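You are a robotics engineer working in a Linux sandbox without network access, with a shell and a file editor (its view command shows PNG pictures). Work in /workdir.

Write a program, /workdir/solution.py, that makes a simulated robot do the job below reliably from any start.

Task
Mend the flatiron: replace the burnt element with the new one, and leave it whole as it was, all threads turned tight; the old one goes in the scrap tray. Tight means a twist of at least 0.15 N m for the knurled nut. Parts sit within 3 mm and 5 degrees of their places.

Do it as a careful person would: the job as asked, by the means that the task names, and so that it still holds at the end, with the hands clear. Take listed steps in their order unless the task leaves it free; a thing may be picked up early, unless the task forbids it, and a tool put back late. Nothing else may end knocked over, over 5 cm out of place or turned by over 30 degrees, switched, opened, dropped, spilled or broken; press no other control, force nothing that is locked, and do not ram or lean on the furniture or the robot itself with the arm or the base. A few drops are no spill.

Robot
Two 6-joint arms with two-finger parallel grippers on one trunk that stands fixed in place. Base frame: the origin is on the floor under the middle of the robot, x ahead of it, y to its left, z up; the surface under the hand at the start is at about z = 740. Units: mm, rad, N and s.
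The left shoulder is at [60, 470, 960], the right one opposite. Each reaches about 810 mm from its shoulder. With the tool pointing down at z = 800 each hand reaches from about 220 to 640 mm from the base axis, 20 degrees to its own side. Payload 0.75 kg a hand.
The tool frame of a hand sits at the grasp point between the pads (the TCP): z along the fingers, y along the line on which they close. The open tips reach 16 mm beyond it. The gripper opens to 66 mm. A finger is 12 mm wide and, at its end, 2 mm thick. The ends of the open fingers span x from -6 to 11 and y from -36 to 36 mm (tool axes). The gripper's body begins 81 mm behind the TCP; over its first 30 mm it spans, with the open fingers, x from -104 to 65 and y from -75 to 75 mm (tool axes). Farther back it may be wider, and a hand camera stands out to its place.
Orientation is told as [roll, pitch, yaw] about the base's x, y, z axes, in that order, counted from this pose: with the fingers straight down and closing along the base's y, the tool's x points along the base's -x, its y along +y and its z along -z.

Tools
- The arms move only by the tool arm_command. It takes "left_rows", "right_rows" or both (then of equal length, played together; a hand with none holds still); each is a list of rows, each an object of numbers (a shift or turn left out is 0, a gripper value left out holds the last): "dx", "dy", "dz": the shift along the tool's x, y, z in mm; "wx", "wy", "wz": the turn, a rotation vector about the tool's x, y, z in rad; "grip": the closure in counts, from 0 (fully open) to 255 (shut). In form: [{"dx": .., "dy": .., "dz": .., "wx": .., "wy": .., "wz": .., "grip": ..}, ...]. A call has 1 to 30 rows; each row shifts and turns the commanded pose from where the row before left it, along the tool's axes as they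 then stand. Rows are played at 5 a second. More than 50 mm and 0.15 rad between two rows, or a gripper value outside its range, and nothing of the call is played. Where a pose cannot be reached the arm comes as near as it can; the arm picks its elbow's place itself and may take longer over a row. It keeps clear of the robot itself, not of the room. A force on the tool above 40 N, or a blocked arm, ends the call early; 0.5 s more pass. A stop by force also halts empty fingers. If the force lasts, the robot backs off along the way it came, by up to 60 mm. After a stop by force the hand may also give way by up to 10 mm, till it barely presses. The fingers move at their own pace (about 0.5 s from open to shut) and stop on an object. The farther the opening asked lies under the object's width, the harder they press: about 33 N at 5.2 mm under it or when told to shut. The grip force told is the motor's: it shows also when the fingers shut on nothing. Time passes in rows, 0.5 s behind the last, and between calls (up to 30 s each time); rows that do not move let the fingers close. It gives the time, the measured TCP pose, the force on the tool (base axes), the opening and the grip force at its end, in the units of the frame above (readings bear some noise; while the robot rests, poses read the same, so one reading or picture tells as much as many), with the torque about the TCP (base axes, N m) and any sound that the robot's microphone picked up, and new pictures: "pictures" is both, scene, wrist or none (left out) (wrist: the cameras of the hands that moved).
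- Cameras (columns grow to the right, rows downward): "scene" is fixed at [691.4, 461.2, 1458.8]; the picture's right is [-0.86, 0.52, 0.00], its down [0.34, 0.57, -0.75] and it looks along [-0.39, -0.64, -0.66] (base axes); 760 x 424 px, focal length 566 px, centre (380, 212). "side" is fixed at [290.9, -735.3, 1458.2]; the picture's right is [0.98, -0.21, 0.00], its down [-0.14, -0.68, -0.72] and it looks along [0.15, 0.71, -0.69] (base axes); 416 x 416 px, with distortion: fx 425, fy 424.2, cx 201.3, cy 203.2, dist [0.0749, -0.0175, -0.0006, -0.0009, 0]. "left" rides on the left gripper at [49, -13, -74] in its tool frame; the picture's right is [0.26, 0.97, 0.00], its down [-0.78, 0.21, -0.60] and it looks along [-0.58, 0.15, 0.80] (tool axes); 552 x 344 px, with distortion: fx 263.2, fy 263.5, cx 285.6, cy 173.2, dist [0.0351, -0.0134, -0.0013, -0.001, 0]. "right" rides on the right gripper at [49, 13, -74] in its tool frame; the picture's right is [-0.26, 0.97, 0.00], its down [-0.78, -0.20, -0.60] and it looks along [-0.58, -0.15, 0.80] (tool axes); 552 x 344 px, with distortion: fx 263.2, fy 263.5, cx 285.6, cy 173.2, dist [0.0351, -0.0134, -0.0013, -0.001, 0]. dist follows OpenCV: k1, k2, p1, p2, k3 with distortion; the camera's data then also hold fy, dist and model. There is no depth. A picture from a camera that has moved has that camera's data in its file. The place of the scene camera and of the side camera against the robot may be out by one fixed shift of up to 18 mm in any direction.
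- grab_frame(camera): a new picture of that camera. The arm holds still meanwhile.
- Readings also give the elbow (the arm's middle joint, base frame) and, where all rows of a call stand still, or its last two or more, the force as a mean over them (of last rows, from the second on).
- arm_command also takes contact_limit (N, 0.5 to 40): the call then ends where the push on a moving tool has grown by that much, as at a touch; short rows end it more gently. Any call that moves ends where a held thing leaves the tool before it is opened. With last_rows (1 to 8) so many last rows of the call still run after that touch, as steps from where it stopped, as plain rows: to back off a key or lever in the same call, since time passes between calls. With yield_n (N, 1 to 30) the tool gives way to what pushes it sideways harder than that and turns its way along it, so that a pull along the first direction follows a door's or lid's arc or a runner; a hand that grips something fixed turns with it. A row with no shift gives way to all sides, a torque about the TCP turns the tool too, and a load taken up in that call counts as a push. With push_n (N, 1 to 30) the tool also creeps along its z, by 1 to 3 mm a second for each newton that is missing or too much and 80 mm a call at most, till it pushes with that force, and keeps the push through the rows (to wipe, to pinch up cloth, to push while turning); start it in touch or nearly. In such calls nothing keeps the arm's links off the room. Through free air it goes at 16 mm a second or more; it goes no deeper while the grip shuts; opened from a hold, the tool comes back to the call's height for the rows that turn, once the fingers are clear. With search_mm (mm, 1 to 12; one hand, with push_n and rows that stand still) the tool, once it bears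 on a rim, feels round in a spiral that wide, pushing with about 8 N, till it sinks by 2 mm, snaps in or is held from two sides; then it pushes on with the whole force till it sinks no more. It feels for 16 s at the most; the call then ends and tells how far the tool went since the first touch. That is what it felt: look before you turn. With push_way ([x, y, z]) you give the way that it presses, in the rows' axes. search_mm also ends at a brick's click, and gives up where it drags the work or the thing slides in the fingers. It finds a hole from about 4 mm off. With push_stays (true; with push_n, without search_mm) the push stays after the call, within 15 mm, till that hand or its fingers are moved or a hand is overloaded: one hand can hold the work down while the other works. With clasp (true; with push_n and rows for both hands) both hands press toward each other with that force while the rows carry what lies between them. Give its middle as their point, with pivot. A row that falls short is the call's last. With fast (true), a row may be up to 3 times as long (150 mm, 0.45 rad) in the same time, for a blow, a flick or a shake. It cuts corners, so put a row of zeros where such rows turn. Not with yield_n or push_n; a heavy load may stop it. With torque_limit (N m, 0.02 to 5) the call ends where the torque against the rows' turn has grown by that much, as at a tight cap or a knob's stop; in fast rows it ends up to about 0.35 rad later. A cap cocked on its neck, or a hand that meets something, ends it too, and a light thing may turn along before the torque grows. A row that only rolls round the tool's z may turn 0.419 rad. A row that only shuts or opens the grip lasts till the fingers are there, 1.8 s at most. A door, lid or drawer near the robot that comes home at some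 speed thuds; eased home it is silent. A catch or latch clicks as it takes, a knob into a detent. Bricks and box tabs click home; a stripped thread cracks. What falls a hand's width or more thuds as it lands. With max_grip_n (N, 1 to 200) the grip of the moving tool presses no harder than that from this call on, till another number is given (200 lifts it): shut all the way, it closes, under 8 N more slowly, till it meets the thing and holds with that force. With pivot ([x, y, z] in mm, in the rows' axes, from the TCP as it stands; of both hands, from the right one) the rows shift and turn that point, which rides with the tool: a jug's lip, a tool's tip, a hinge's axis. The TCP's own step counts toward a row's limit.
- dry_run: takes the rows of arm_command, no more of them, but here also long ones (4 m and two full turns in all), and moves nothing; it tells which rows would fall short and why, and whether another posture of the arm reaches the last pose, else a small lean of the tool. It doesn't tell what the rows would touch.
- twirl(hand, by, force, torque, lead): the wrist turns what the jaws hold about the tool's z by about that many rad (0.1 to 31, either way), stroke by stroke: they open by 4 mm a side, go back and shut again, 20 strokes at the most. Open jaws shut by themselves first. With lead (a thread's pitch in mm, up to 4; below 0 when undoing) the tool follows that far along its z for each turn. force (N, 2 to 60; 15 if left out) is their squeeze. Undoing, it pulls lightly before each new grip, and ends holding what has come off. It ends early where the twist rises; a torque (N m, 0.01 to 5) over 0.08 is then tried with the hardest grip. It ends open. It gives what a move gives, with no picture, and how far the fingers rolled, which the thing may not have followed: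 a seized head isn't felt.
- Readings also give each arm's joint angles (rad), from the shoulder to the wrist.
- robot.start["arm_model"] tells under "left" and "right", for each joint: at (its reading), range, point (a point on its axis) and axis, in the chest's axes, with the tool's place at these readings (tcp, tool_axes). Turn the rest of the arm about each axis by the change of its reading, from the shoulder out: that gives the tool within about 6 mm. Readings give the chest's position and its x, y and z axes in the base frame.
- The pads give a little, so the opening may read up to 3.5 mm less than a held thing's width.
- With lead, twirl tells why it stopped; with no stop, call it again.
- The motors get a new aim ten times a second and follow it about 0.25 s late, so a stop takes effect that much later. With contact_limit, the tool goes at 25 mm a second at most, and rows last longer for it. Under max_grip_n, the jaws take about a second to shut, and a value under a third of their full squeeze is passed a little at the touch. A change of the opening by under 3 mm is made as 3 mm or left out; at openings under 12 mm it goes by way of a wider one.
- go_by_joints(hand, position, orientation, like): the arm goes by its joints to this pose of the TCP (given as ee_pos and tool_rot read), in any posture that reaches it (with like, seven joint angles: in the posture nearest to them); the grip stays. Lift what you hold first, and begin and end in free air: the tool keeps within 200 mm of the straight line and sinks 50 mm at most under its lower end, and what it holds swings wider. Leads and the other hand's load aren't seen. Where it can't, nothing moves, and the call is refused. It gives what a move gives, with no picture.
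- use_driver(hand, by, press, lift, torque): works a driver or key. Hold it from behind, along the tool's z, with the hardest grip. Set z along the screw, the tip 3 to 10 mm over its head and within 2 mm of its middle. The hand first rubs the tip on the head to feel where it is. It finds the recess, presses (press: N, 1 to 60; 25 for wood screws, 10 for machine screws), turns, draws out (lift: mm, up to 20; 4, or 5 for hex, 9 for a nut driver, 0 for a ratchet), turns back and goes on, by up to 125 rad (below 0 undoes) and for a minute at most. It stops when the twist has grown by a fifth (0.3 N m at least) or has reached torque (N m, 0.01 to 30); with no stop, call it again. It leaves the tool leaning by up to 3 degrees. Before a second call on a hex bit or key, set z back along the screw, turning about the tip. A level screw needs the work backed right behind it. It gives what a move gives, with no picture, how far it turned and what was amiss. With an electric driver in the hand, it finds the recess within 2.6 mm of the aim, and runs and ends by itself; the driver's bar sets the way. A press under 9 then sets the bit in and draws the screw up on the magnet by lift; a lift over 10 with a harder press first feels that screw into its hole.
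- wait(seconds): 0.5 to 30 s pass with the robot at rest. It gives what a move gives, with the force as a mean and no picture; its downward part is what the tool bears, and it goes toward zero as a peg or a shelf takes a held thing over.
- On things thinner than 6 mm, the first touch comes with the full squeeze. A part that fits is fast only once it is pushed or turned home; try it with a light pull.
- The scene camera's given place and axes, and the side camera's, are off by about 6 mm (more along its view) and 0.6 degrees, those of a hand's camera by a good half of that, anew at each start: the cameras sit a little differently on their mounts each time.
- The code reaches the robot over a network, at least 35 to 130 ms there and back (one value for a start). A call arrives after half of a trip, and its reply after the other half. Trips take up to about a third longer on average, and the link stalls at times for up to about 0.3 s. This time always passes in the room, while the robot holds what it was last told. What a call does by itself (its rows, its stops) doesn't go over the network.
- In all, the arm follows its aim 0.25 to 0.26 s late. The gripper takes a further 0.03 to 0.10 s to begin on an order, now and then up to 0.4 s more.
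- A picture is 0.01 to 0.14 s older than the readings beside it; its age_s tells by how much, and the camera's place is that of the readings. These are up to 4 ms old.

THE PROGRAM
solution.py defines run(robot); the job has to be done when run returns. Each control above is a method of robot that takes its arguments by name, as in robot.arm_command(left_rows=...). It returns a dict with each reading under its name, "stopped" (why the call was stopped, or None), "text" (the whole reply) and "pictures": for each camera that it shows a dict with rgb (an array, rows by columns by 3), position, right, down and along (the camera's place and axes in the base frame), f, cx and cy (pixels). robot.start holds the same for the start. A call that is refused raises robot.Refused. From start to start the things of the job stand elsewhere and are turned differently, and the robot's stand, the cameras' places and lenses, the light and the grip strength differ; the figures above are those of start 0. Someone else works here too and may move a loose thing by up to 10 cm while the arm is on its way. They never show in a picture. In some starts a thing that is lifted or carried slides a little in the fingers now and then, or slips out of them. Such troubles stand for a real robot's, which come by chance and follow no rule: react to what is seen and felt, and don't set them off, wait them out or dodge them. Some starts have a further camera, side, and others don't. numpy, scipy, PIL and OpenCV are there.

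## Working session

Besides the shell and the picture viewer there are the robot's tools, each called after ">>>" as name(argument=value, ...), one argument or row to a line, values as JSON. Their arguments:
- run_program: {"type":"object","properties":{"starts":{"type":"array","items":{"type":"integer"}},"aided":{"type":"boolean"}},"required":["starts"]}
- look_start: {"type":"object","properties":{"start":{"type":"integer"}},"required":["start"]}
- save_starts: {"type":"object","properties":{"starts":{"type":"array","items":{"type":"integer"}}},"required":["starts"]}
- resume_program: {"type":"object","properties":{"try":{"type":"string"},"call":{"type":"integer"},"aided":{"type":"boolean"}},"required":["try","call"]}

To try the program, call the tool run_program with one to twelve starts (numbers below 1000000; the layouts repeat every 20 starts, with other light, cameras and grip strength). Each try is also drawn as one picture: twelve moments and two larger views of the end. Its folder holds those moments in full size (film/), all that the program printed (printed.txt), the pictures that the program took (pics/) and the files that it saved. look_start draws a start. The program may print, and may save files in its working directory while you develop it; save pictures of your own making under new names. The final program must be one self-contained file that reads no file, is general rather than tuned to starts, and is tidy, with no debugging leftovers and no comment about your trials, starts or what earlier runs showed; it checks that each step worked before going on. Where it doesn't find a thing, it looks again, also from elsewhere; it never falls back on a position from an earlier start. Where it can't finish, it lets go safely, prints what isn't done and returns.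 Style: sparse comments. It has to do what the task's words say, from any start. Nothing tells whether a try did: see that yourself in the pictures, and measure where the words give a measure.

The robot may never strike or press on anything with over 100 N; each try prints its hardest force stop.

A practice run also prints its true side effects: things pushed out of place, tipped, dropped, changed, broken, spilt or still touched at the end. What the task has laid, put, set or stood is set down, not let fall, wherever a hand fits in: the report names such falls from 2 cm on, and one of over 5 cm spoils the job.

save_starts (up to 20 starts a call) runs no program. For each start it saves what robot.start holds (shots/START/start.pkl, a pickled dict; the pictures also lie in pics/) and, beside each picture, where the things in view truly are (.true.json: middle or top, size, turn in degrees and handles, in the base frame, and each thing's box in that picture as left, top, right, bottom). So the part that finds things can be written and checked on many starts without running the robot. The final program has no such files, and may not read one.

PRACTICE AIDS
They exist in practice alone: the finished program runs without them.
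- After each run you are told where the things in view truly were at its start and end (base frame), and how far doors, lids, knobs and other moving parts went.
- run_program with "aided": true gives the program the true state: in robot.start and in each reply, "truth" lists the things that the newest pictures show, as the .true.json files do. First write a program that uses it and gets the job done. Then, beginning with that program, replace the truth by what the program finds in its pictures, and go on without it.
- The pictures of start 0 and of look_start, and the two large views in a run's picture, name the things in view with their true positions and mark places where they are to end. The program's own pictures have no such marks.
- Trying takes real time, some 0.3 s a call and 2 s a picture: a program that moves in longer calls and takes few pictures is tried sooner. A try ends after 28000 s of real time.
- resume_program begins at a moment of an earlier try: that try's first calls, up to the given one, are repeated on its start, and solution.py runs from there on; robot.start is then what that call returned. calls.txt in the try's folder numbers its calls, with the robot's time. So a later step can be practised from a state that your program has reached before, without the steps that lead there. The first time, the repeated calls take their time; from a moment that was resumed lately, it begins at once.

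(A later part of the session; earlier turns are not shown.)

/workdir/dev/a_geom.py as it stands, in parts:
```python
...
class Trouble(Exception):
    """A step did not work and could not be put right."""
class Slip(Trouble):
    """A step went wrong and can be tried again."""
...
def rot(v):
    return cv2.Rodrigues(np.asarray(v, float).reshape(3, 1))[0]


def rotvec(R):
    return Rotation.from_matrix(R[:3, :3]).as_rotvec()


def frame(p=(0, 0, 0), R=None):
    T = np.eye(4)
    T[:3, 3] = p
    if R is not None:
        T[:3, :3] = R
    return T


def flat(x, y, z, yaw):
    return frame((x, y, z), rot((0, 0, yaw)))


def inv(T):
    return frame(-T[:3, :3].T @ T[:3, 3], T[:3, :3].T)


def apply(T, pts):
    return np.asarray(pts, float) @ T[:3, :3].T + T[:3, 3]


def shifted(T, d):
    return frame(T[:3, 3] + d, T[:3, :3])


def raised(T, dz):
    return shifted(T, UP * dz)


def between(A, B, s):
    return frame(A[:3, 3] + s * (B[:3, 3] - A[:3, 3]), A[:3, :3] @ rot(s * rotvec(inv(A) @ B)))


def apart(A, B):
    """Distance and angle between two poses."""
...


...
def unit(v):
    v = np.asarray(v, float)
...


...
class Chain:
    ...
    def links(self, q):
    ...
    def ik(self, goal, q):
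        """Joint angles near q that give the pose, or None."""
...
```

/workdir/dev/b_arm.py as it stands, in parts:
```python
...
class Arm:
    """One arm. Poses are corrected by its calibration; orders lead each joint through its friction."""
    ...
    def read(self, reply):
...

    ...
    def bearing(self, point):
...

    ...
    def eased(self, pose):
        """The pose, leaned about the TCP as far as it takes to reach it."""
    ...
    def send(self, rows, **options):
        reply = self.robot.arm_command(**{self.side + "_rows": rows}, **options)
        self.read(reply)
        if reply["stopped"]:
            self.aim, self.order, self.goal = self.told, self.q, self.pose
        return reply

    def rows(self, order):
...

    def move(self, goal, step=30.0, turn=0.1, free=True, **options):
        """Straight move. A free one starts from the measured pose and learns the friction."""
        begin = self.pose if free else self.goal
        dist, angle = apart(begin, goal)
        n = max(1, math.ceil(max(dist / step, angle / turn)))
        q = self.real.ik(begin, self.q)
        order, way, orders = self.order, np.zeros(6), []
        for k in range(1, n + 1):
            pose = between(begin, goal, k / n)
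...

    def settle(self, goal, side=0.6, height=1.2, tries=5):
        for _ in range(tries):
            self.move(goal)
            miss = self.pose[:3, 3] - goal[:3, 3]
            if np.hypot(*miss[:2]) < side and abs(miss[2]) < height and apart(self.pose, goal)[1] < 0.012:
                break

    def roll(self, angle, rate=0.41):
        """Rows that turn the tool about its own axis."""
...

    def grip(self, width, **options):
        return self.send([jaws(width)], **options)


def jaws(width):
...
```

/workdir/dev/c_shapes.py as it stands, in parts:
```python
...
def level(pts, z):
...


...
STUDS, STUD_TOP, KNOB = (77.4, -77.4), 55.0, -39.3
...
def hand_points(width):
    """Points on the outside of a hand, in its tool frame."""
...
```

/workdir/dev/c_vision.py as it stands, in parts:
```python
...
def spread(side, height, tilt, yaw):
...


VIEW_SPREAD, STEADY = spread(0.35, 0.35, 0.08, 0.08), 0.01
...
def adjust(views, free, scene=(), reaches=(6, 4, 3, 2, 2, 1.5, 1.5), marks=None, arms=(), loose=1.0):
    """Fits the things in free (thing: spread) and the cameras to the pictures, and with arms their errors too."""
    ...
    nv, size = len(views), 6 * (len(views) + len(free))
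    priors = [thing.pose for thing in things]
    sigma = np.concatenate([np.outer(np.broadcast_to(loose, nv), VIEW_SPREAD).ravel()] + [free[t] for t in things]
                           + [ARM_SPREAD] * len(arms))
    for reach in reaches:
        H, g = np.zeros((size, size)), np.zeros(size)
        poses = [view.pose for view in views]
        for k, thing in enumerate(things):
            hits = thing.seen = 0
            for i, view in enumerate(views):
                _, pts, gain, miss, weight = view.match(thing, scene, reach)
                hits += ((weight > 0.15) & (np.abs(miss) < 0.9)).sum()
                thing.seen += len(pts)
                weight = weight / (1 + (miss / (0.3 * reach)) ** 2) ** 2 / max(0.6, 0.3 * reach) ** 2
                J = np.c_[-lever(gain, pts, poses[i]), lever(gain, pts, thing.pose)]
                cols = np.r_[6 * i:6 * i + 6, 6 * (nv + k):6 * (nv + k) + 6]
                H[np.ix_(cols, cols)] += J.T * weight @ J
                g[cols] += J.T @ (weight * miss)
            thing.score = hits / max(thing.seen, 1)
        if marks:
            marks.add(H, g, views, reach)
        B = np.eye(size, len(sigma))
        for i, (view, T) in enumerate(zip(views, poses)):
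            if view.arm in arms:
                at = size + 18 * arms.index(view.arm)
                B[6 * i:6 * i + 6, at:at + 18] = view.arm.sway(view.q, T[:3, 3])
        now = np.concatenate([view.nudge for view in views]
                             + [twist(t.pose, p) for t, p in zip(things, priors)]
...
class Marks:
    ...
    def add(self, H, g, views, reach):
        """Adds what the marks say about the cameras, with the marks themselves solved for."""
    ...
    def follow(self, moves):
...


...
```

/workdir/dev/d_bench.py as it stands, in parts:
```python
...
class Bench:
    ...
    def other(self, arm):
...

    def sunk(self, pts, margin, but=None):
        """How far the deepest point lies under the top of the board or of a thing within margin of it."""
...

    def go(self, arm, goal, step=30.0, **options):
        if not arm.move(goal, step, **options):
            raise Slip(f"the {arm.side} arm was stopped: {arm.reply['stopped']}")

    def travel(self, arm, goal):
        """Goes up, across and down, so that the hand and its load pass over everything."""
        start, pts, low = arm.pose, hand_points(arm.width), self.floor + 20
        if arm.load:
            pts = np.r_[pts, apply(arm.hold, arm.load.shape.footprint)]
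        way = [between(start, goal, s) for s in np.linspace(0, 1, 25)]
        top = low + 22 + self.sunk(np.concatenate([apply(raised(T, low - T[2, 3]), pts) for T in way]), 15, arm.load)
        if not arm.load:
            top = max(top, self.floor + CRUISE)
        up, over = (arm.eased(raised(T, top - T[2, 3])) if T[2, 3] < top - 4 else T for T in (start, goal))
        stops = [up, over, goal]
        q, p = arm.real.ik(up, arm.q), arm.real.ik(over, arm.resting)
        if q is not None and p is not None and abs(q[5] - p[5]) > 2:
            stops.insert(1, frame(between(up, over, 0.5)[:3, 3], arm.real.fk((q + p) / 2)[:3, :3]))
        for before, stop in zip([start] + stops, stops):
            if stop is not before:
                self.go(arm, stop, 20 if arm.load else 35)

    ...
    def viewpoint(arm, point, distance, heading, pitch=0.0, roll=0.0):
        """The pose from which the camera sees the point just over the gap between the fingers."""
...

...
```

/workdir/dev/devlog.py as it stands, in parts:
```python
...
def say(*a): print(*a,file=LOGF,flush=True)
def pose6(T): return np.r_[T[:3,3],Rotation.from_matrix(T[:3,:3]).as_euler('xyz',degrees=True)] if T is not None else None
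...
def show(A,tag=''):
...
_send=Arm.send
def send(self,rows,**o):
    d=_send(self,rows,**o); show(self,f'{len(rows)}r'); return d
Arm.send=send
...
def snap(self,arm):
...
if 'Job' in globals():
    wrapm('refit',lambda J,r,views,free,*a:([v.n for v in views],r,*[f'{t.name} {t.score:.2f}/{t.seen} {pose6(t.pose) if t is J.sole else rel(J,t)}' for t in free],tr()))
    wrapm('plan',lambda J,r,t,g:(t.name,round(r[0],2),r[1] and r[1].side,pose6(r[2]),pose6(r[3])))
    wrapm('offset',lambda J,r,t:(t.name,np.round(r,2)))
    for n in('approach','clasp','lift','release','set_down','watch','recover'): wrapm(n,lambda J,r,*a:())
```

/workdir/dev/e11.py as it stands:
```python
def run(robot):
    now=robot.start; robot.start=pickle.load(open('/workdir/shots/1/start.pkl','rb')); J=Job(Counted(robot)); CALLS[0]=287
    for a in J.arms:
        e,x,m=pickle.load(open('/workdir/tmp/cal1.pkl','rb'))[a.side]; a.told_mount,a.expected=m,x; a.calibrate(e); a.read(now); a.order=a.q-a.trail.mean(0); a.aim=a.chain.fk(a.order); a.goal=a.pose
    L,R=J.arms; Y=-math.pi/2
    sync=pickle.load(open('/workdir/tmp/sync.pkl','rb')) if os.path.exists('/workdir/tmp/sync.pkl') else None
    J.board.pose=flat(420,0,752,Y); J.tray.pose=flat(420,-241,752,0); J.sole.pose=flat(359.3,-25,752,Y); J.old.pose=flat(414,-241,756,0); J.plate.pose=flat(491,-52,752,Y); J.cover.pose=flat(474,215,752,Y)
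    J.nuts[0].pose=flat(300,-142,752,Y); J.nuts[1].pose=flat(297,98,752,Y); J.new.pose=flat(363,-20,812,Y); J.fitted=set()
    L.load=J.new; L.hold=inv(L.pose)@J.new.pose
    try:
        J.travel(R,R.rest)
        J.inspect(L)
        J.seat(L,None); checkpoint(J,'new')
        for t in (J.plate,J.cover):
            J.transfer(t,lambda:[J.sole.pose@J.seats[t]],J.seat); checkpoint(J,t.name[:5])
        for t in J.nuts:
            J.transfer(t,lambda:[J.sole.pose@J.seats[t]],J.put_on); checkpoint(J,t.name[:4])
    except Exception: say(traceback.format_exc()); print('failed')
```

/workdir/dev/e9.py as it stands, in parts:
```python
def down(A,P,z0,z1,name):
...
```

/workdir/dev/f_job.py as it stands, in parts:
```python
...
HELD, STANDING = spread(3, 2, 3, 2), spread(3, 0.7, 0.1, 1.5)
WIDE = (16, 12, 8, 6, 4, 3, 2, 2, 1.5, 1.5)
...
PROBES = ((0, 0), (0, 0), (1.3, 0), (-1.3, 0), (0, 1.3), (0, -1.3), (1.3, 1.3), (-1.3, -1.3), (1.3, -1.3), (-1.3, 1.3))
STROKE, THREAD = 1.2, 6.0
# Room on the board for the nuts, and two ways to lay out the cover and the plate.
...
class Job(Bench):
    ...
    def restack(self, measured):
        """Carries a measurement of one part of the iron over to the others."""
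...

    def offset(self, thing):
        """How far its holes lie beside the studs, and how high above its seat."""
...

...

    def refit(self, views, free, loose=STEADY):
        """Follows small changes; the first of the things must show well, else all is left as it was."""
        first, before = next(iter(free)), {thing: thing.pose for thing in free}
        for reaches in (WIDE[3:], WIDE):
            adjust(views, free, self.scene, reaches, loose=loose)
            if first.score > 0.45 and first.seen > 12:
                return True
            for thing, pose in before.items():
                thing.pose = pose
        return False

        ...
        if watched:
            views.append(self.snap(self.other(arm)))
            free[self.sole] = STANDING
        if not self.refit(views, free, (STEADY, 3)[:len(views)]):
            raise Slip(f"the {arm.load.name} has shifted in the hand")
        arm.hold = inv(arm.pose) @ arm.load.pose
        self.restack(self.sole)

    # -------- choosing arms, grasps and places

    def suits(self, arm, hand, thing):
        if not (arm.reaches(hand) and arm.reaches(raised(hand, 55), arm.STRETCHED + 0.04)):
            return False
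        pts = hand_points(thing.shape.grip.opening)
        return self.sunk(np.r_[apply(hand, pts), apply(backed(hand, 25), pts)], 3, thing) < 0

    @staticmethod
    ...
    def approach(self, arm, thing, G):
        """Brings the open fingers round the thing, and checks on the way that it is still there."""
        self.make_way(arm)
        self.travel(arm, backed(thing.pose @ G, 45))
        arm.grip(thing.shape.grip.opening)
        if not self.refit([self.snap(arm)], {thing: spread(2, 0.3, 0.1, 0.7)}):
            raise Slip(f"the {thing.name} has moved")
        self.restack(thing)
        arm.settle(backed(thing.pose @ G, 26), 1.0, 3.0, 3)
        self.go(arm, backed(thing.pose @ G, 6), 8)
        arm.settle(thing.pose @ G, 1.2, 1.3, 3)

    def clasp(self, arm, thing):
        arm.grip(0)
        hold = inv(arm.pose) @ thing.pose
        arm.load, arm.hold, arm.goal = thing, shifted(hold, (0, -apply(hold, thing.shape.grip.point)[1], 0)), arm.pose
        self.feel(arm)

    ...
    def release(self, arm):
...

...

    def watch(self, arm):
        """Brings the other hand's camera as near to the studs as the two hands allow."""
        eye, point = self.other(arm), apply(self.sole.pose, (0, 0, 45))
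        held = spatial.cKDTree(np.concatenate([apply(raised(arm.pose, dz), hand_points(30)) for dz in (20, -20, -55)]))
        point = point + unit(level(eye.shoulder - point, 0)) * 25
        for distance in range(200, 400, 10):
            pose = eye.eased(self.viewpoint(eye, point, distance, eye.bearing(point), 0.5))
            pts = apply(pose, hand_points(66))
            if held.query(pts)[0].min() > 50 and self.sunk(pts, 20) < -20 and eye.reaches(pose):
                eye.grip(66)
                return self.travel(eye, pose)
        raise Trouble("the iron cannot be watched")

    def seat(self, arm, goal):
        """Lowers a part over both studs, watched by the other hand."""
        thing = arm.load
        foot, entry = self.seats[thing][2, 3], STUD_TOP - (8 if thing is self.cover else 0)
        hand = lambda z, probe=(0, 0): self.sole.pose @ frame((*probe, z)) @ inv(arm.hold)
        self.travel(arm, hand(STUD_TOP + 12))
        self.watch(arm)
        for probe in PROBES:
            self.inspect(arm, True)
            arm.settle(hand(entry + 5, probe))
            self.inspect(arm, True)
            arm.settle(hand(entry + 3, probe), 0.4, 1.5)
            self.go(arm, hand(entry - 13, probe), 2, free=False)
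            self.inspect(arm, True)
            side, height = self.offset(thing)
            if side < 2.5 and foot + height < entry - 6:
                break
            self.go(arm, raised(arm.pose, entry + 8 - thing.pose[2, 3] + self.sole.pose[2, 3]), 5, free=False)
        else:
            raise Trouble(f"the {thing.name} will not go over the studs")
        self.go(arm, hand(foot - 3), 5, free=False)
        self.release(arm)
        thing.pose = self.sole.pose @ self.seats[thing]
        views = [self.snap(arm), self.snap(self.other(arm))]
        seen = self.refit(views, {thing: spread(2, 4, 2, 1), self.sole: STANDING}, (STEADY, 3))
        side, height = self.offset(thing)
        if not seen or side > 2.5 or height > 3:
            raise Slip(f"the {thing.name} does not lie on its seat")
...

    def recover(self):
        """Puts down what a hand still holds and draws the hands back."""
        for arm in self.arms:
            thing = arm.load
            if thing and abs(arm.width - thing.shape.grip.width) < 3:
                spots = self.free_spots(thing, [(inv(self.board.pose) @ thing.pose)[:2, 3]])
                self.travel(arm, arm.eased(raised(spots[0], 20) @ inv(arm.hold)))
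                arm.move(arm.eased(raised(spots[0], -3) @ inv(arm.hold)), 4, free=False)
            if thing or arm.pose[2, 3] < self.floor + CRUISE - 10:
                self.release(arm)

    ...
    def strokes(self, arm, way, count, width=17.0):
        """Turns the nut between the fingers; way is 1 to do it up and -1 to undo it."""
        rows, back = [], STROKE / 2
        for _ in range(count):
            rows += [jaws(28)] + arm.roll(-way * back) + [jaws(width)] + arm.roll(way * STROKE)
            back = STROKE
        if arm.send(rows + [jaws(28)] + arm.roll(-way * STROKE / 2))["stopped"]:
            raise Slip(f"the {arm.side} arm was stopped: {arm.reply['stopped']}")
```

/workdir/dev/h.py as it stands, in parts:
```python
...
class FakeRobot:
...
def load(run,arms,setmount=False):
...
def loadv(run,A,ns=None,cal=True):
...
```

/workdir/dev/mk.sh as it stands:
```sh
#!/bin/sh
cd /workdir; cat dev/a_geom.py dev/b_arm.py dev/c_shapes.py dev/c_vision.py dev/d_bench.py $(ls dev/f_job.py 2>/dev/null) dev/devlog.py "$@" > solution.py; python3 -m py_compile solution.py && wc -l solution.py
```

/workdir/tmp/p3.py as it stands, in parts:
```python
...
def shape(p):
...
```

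View /workdir/tmp/a.png

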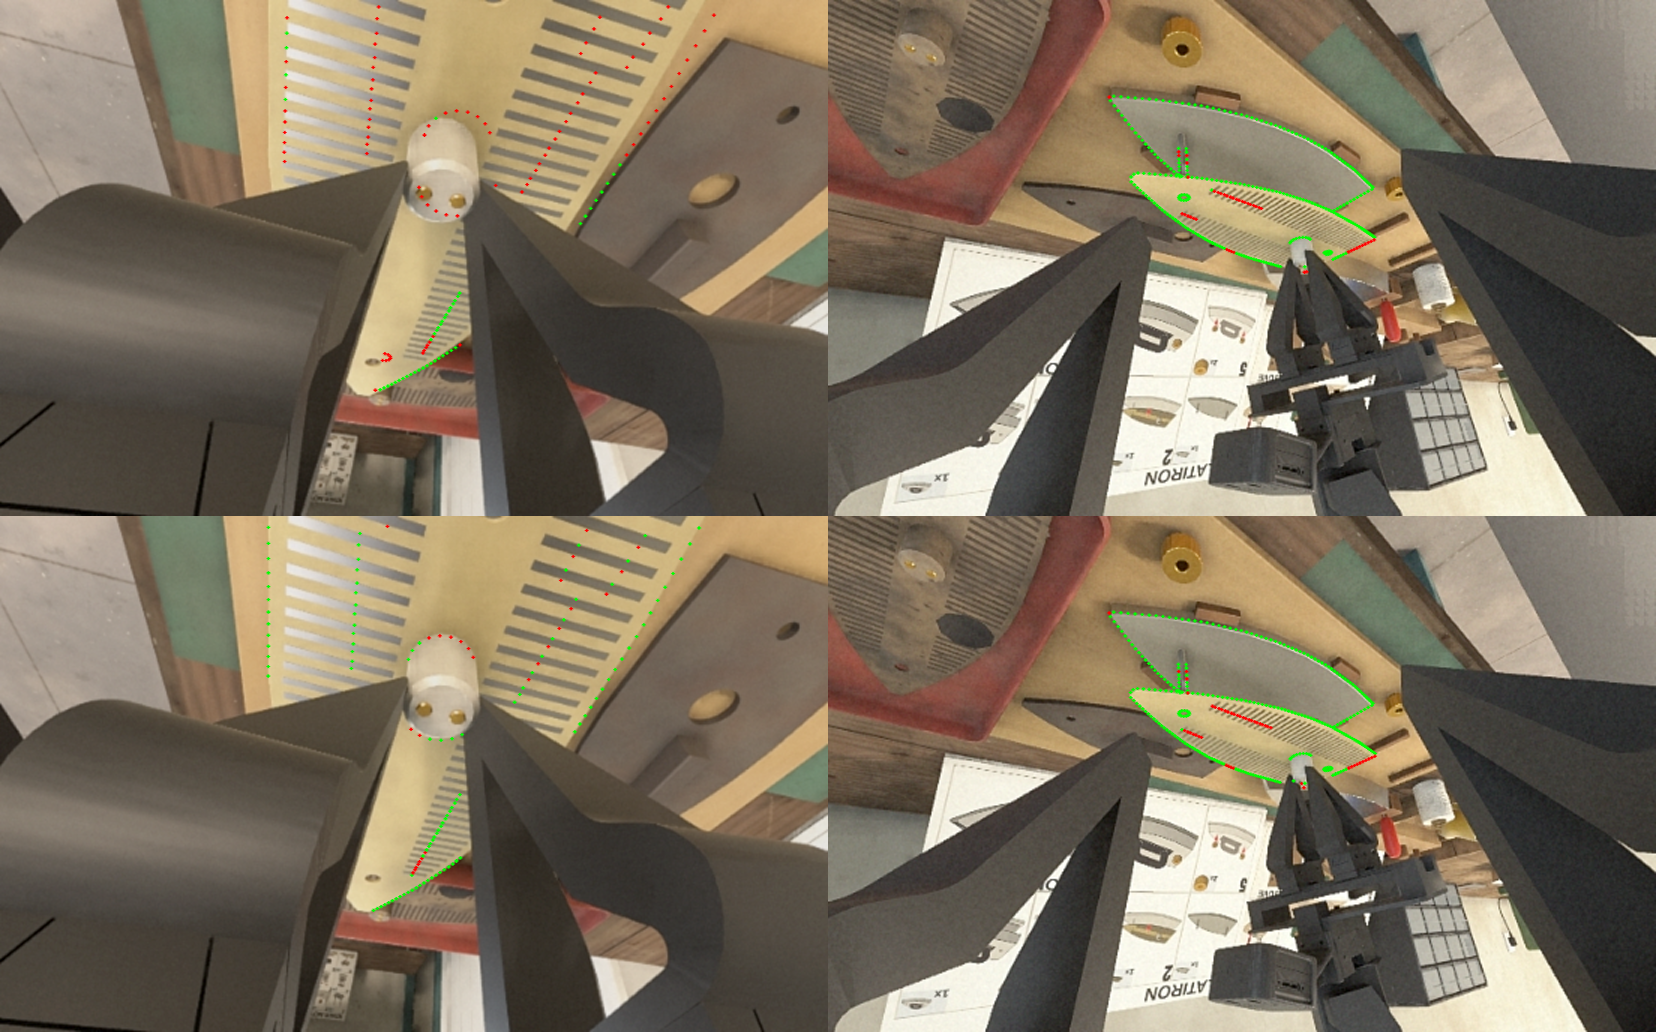

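```bash
cd /workdir && python3 - <<'E'
s=open('dev/b_arm.py').read()
a=s.index('    def move(self'); b=s.index('    def settle')
s=s[:a]+'''    def follow(self, path, free=True):
        """Leads the joints along a path from where they are; in free air it also learns their friction."""
        q, order, way, rows = self.q, self.order, np.zeros(6), []
        for want in path:
            go = np.abs(want - q) > self.SLACK
            way = np.where(go, np.sign(want - q), way)
            order = np.where(go, want - np.where(way > 0, self.trail[1], self.trail[0]), order)
            q = np.where(go, want, q)
            rows += self.rows(order)
        rows.append({})
        for i in range(0, len(rows), 30):
            self.send(rows[i:i + 30])
        if free:
            self.trail += 0.8 * np.array([way < 0, way > 0]) * (self.q - order - self.trail)
            self.trail = np.clip(self.trail, self.TRAIL - self.TRAIL_SPAN, self.TRAIL + self.TRAIL_SPAN)

    def move(self, goal, step=30.0, free=True):
        """Straight move. The wrist makes up for big joints whose share is too small to shift them."""
        begin, q, path = self.pose, self.q, []
        dist, angle = apart(begin, goal)
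        n = max(1, math.ceil(max(dist / step, angle / 0.1)))
        for k in range(1, n + 1):
            pose = between(begin, goal, k / n)
            want = self.real.ik(pose, q)
            if want is None or want[2] < min(self.STRETCHED, q[2] - 0.02):
                raise Slip(f"the {self.side} arm cannot reach {np.round(pose[:3, 3])}")
            want[:3] = np.where(np.abs(want - q) > self.SLACK, want, q)[:3]
            T, axes, points = self.real.links(want)
            J = np.r_[np.cross(axes, T[:3, 3] - points).T[:2, 3:], 60 * axes.T[:, 3:]]
            want[3:] += np.linalg.lstsq(J, np.r_[(pose - T)[:2, 3], 60 * rotvec(pose @ inv(T))], rcond=None)[0]
            q = want
            path.append(want)
        self.goal = goal
        self.follow(path, free)

    def trim(self, goal, marks, within=0.3):
        """With the wrist alone, brings marks (tool frame) over the places that they have at goal."""
        for _ in range(5):
            T, axes, points = self.real.links(self.q)
            miss = (apply(goal, marks) - apply(T, marks))[:, :2]
            J = np.concatenate([np.cross(axes[3:], p - points[3:]).T[:2] for p in apply(T, marks)])
            turns = np.linalg.solve(J.T @ J + 64 * np.eye(3), J.T @ miss.ravel())
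            if np.linalg.norm(miss, axis=1).max() < within or (np.abs(turns) < self.SLACK[3:]).all():
                break
            self.follow([self.q + np.r_[0, 0, 0, turns]])

'''+s[b:]
s=s.replace('''            self.aim, self.order, self.goal = self.told, self.q, self.pose
        return reply
''','''            self.aim, self.order = self.told, self.q
            raise Slip(f"the {self.side} arm was stopped: {reply['stopped']}")
''')
s=s.replace('''    def grip(self, width, **options):
        return self.send([jaws(width)], **options)''','''    def grip(self, width):
        self.send([jaws(width)])''')
open('dev/b_arm.py','w').write(s)

s=open('dev/d_bench.py').read()
a=s.index('    def go(self'); b=s.index('    def travel')
s=s[:a]+s[b:]
s=s.replace("self.go(arm, stop, 20","arm.move(stop, 20")
open('dev/d_bench.py','w').write(s)

s=open('dev/c_vision.py').read()
s=s.replace('''            hits = thing.seen = 0
''','''            hits, seen = np.zeros((2, nv))
''').replace('''                hits += ((weight > 0.15) & (np.abs(miss) < 0.9)).sum()
                thing.seen += len(pts)
''','''                hits[i], seen[i] = ((weight > 0.15) & (np.abs(miss) < 0.9)).sum(), len(pts)
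''').replace('''            thing.score = hits / max(thing.seen, 1)
''','''            thing.seen = seen.sum()
            thing.score = (hits / (seen + 30)).sum() / max((seen / (seen + 30)).sum(), 1e-6)
''')
open('dev/c_vision.py','w').write(s)

s=open('dev/f_job.py').read()
s=s.replace("self.go(arm, ","arm.move(")
a=s.index('    def refit'); b=s.index('    # -------- choosing arms')
s=s[:a]+'''    def refit(self, views, free, loose=STEADY, starts=None):
        """Follows small changes; the first of the things must show well, else all is left as it was."""
        first, results = next(iter(free)), []
        before = {thing: thing.pose for thing in free}
        tries = [(T, WIDE[3:]) for T in starts or [first.pose]] + [(first.pose, WIDE)]
        for k, (start, reaches) in enumerate(tries):
            for thing, pose in {**before, first: start}.items():
                thing.pose = pose
            for view in views:
                view.nudge = np.zeros(6)
            adjust(views, free, self.scene, reaches, loose=loose)
            results.append((first.score * (first.seen > 12) - 0.03 * (k > 0), {thing: thing.pose for thing in free}))
        first.score, poses = max(results, key=lambda result: result[0])
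        for thing, pose in (poses if first.score > 0.45 else before).items():
            thing.pose = pose
        return first.score > 0.45

    def feel(self, arm):
        if abs(arm.width - arm.load.shape.grip.width) > 3:
            raise Slip(f"the {arm.load.name} is not properly between the fingers")

    def inspect(self, arm, watchers=()):
        """Measures how the load sits in the hand; with the other hand's views, against the sole too."""
        self.feel(arm)
        thing, views = arm.load, [self.snap(arm), *watchers]
        x, y, z = apply(arm.hold, thing.shape.grip.point)
        starts = [arm.pose @ frame((x + dx, 0, z + dz), rot((0, turn, 0))) @ frame((-x, -y, -z)) @ arm.hold
                  for dx, dz, turn in SLIDES]
        free = {thing: HELD, self.sole: STANDING} if watchers else {thing: HELD}
        if not self.refit(views, free, [STEADY] + [3] * len(watchers), starts):
            raise Slip(f"the {thing.name} has shifted in the hand")
        arm.hold = inv(arm.pose) @ thing.pose
        self.restack(self.sole)

'''+s[b:]
s=s.replace("STROKE, THREAD =","""# Ways in which a part may have slid between the pads: along them, out of them, and turned.
SLIDES = ((0, 0, 0), (4, 0, 0), (-4, 0, 0), (0, 4, 0), (0, 0, 0.08), (0, 0, -0.08), (0, 0, 0.2), (0, 0, -0.2))
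STROKE, THREAD =""")
s=s.replace("arm.load, arm.hold, arm.goal = thing, shifted(hold, (0, -apply(hold, thing.shape.grip.point)[1], 0)), arm.pose","arm.load, arm.hold = thing, shifted(hold, (0, -apply(hold, thing.shape.grip.point)[1], 0))")
s=s.replace("arm.move(raised(arm.goal, top + arm.pose[2, 3] - arm.goal[2, 3] - thing.pose[2, 3]), 8, free=False)","arm.move(raised(arm.pose, top - thing.pose[2, 3]), 8)")
a=s.index('    def watch'); b=s.index('    def recover')
s=s[:a]+'''    def watch(self, arm):
        """Pictures from two sides by the other hand, from as near to the studs as the hands allow."""
        eye, views = self.other(arm), []
        held = spatial.cKDTree(np.concatenate([apply(raised(arm.pose, dz), hand_points(30)) for dz in (20, -20, -55)]))
        middle = apply(self.sole.pose, (10, 0, 40))
        point = middle + unit(level(eye.shoulder - middle, 0)) * 20
        for side in (0.55, -0.55):
            poses = (eye.eased(self.viewpoint(eye, point, distance, eye.bearing(point) + side * eye.outward, 0.4))
                     for distance in range(190, 400, 10))
            for pose in poses:
                pts = apply(pose, hand_points(66))
                if held.query(pts)[0].min() > 50 and self.sunk(pts, 20) < -20 and eye.reaches(pose):
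                    eye.move(pose) if eye.pose[2, 3] < self.floor + 200 else self.travel(eye, pose)
                    if eye.width < 60:
                        eye.grip(66)
                    views.append(self.snap(eye))
                    break
        if not views:
            raise Trouble("the iron cannot be watched")
        return views

    def thread(self, arm, goal, marks, depth):
        """Lines the marks of the load up over their places at the goal pose, then goes straight down."""
        arm.settle(goal @ inv(arm.hold), 1.2, 2.2, 3)
        arm.trim(goal @ inv(arm.hold), apply(arm.hold, marks))
        arm.move(raised(arm.pose, goal[2, 3] - arm.load.pose[2, 3] - depth), 2, free=False)

    def seat(self, arm, goal):
        """Lowers a part over both studs, watched by the other hand."""
        thing, eye = arm.load, self.other(arm)
        foot, sleeve = self.seats[thing][2, 3], 8 * (thing is self.cover)
        place = lambda z, probe=(0, 0): self.sole.pose @ frame((*probe, z))
        self.travel(arm, place(STUD_TOP + 12) @ inv(arm.hold))
        for probe in PROBES:
            self.inspect(arm, self.watch(arm))
            self.thread(arm, place(STUD_TOP - sleeve + 5, probe), [(x, 0, sleeve) for x in STUDS], 20)
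            self.inspect(arm, [self.snap(eye)])
            side, height = self.offset(thing)
            if side < 2.5 and foot + height < STUD_TOP - sleeve - 7:
                break
            arm.move(raised(arm.pose, place(STUD_TOP + 10)[2, 3] - thing.pose[2, 3]), 5)
        else:
            raise Trouble(f"the {thing.name} will not go over the studs")
        arm.move(place(foot - 3) @ inv(arm.hold), 5, free=False)
        self.release(arm)
        thing.pose = place(foot)
        views = [self.snap(arm), self.snap(eye)]
        seen = self.refit(views, {thing: spread(2, 4, 2, 1), self.sole: STANDING}, (STEADY, 3))
        side, height = self.offset(thing)
        if not seen or side > 2.5 or height > 3:
            raise Slip(f"the {thing.name} does not lie on its seat")
        self.fitted.add(thing)
        self.restack(self.sole)

    def put_on(self, arm, goal):
        """Sets a nut over the tip of its stud."""
        nut, seat = arm.load, inv(self.sole.pose) @ goal
        place = lambda z, probe=(0, 0): self.sole.pose @ shifted(seat, (*probe, z - seat[2, 3]))
        for probe in PROBES:
            self.travel(arm, place(STUD_TOP + 30) @ inv(arm.hold))
            self.inspect(arm)
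            if not self.refit([self.snap(arm)], {self.cover: STANDING}):
                raise Slip("the iron has moved")
            self.restack(self.cover)
            arm.move(place(STUD_TOP + 12, probe) @ inv(arm.hold), 6)
            self.thread(arm, place(STUD_TOP + 5, probe), [(0, 0, 0)], 14)
            if self.offset(nut)[1] < THREAD + 3:
                self.release(arm)
                self.fitted.add(nut)
                return
        raise Trouble(f"the {nut.name} will not go over its stud")

'''+s[b:]
s=s.replace('''        if arm.send(rows + [jaws(28)] + arm.roll(-way * STROKE / 2))["stopped"]:
            raise Slip(f"the {arm.side} arm was stopped: {arm.reply['stopped']}")
''','''        arm.send(rows + [jaws(28)] + arm.roll(-way * STROKE / 2))
''')
s=s.replace("free = {thing: HELD, self.sole: STANDING} if watchers else {thing: HELD}","room = spread(1.5, 0.7, 1, 0.01) if thing in self.nuts else HELD\n        free = {thing: room, self.sole: STANDING} if watchers else {thing: room}")
open('dev/f_job.py','w').write(s)

s=open('dev/devlog.py').read()
s=s.replace("    d=_send(self,rows,**o); show(self,f'{len(rows)}r'); return d","    try: _send(self,rows,**o)\n    finally: show(self,f'{len(rows)}r')")
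s=s.replace("{t.score:.2f}/{t.seen}","{t.score:.2f}/{t.seen:.0f}")
s=s.replace("    for n in('approach'","""    _trim=Arm.trim
    def trim(s,goal,marks,*a):
        _trim(s,goal,marks,*a); say('  trim',(apply(s.pose,marks)-apply(goal,marks)).round(2).tolist())
    Arm.trim=trim
    for n in('approach'""")
open('dev/devlog.py','w').write(s)
s=open('dev/e11.py').read()
s=s.replace("J.new.pose=flat(363,-20,812,Y)","J.new.pose=flat(359,-25,813,Y)").replace("        J.travel(R,R.rest)\n","""        for a in J.arms:
            try: a.send([{'dz':-3.}]*4,contact_limit=.5)
            except Slip: pass
        J.travel(R,R.rest)
""")
open('dev/e11.py','w').write(s)
E
cat > tmp/p.py <<'E'
exec(open('/workdir/dev/h.py').read())
J=Job(FakeRobot(1)); A={a.side:a for a in J.arms}; V=loadv('017_start1',A,[289,318,319])
for t in [J.board,J.tray,J.sole,J.old,J.new,J.plate,J.cover,*J.nuts]: t.pose=V[1].poses[t.name]
J.fitted=set(); L=A['left']; L.q=V[1].q; L.load=J.new; L.hold=V[1].hs['left'][3]; J.snap=lambda a:V[1]
t=time.time(); J.inspect(L,[V[2]]); print(pose6(J.new.pose),J.new.score,pose6(J.sole.pose),time.time()-t)
J.inspect(L); print(pose6(J.new.pose),J.new.score)
E
python3 tmp/p.py; dev/mk.sh dev/e11.py
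```

```text
[355.98 -29.77 814.94  -0.63  -0.52 -90.3 ] 0.8184610925952762 [358.09 -27.57 752.87   0.     0.07 -89.83] 1.271376132965088
[356.07 -29.81 815.    -0.95  -0.51 -90.27] 0.8260869565217392
1376 solution.py
```

>>> resume_program(
  try="014_start1",
  call=287,
  aided=true,
)

```text
start 1: the program ran to its end; ended at 714 s after 116 calls; force stops 2, the hardest at 40 N; side effects: ir plate is still touched; picture: runs/018_start1/film.png
truly, at the start (base frame, mm): new element middle [360.0, 206.0, 773.0], turned -90.0 degrees; iron cover middle [360.0, -38.0, 804.0], turned -90.0 degrees; knurled nut middle [360.0, -102.0, 802.0], turned -90.0 degrees; knurled nut middle [360.0, 53.0, 802.0], turned -90.0 degrees; scrap top [420.0, -243.0, 756.0], turned -90.0 degrees; sole plate middle [360.0, -39.0, 779.0], turned -90.0 degrees; iron repair board middle [420.0, 0.0, 751.0], turned -90.0 degrees; scrap tray middle [420.0, -243.0, 763.0], turned -90.0 degrees; thread cop middle [390.0, 375.0, 775.0], turned -90.0 degrees; binding tape roll middle [308.0, 375.0, 750.0], turned -90.0 degrees; wedge pusher middle [472.0, 375.0, 791.0], turned -90.0 degrees; coil drift middle [532.0, 375.0, 803.0], turned -90.0 degrees
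truly, at the end (base frame, mm): new element middle [360.0, -38.0, 773.0], turned -90.0 degrees; pressure plate middle [462.0, -75.0, 766.0], turned -90.0 degrees; iron cover middle [474.0, 202.0, 794.0], turned -90.0 degrees; knurled nut middle [300.0, -142.0, 760.0], turned -135.0 degrees; knurled nut middle [297.0, 98.0, 760.0], turned 61.0 degrees; burnt element middle [422.0, -250.0, 767.0], turned -2.0 degrees; scrap top [418.0, -252.0, 756.0], turned -92.0 degrees; iron repair board middle [420.0, 0.0, 751.0], turned -90.0 degrees; sole plate middle [360.0, -41.0, 779.0], turned -90.0 degrees; scrap tray middle [418.0, -252.0, 763.0], turned -92.0 degrees; thread cop middle [390.0, 375.0, 775.0], turned -90.0 degrees; wedge pusher middle [472.0, 375.0, 791.0], turned -90.0 degrees; binding tape roll middle [308.0, 375.0, 750.0], turned -90.0 degrees; flatiron leaflet middle [713.0, 24.0, 873.0], turned -84.0 degrees; duster middle [403.0, 563.0, 771.0], its own corners [[386.0, 565.0, 751.0], [421.0, 477.0, 764.0], [403.0, 604.0, 767.0], [433.0, 662.0, 768.0]], 18% lying open; coil drift middle [532.0, 375.0, 803.0], turned -90.0 degrees
the right arm was stopped: stopped in row 5 (right hand): the arm was blocked; the commanded pose is now the measured one; trying again
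the right arm was stopped: stopped in row 5 (right hand): the force on the tool passed its limit at 40 N (the readings are from after the stop); the commanded pose is now the measured one; trying again
the right arm was stopped: stopped in row 5 (right hand): the arm was blocked; the commanded pose is now the measured one; trying again
failed
```

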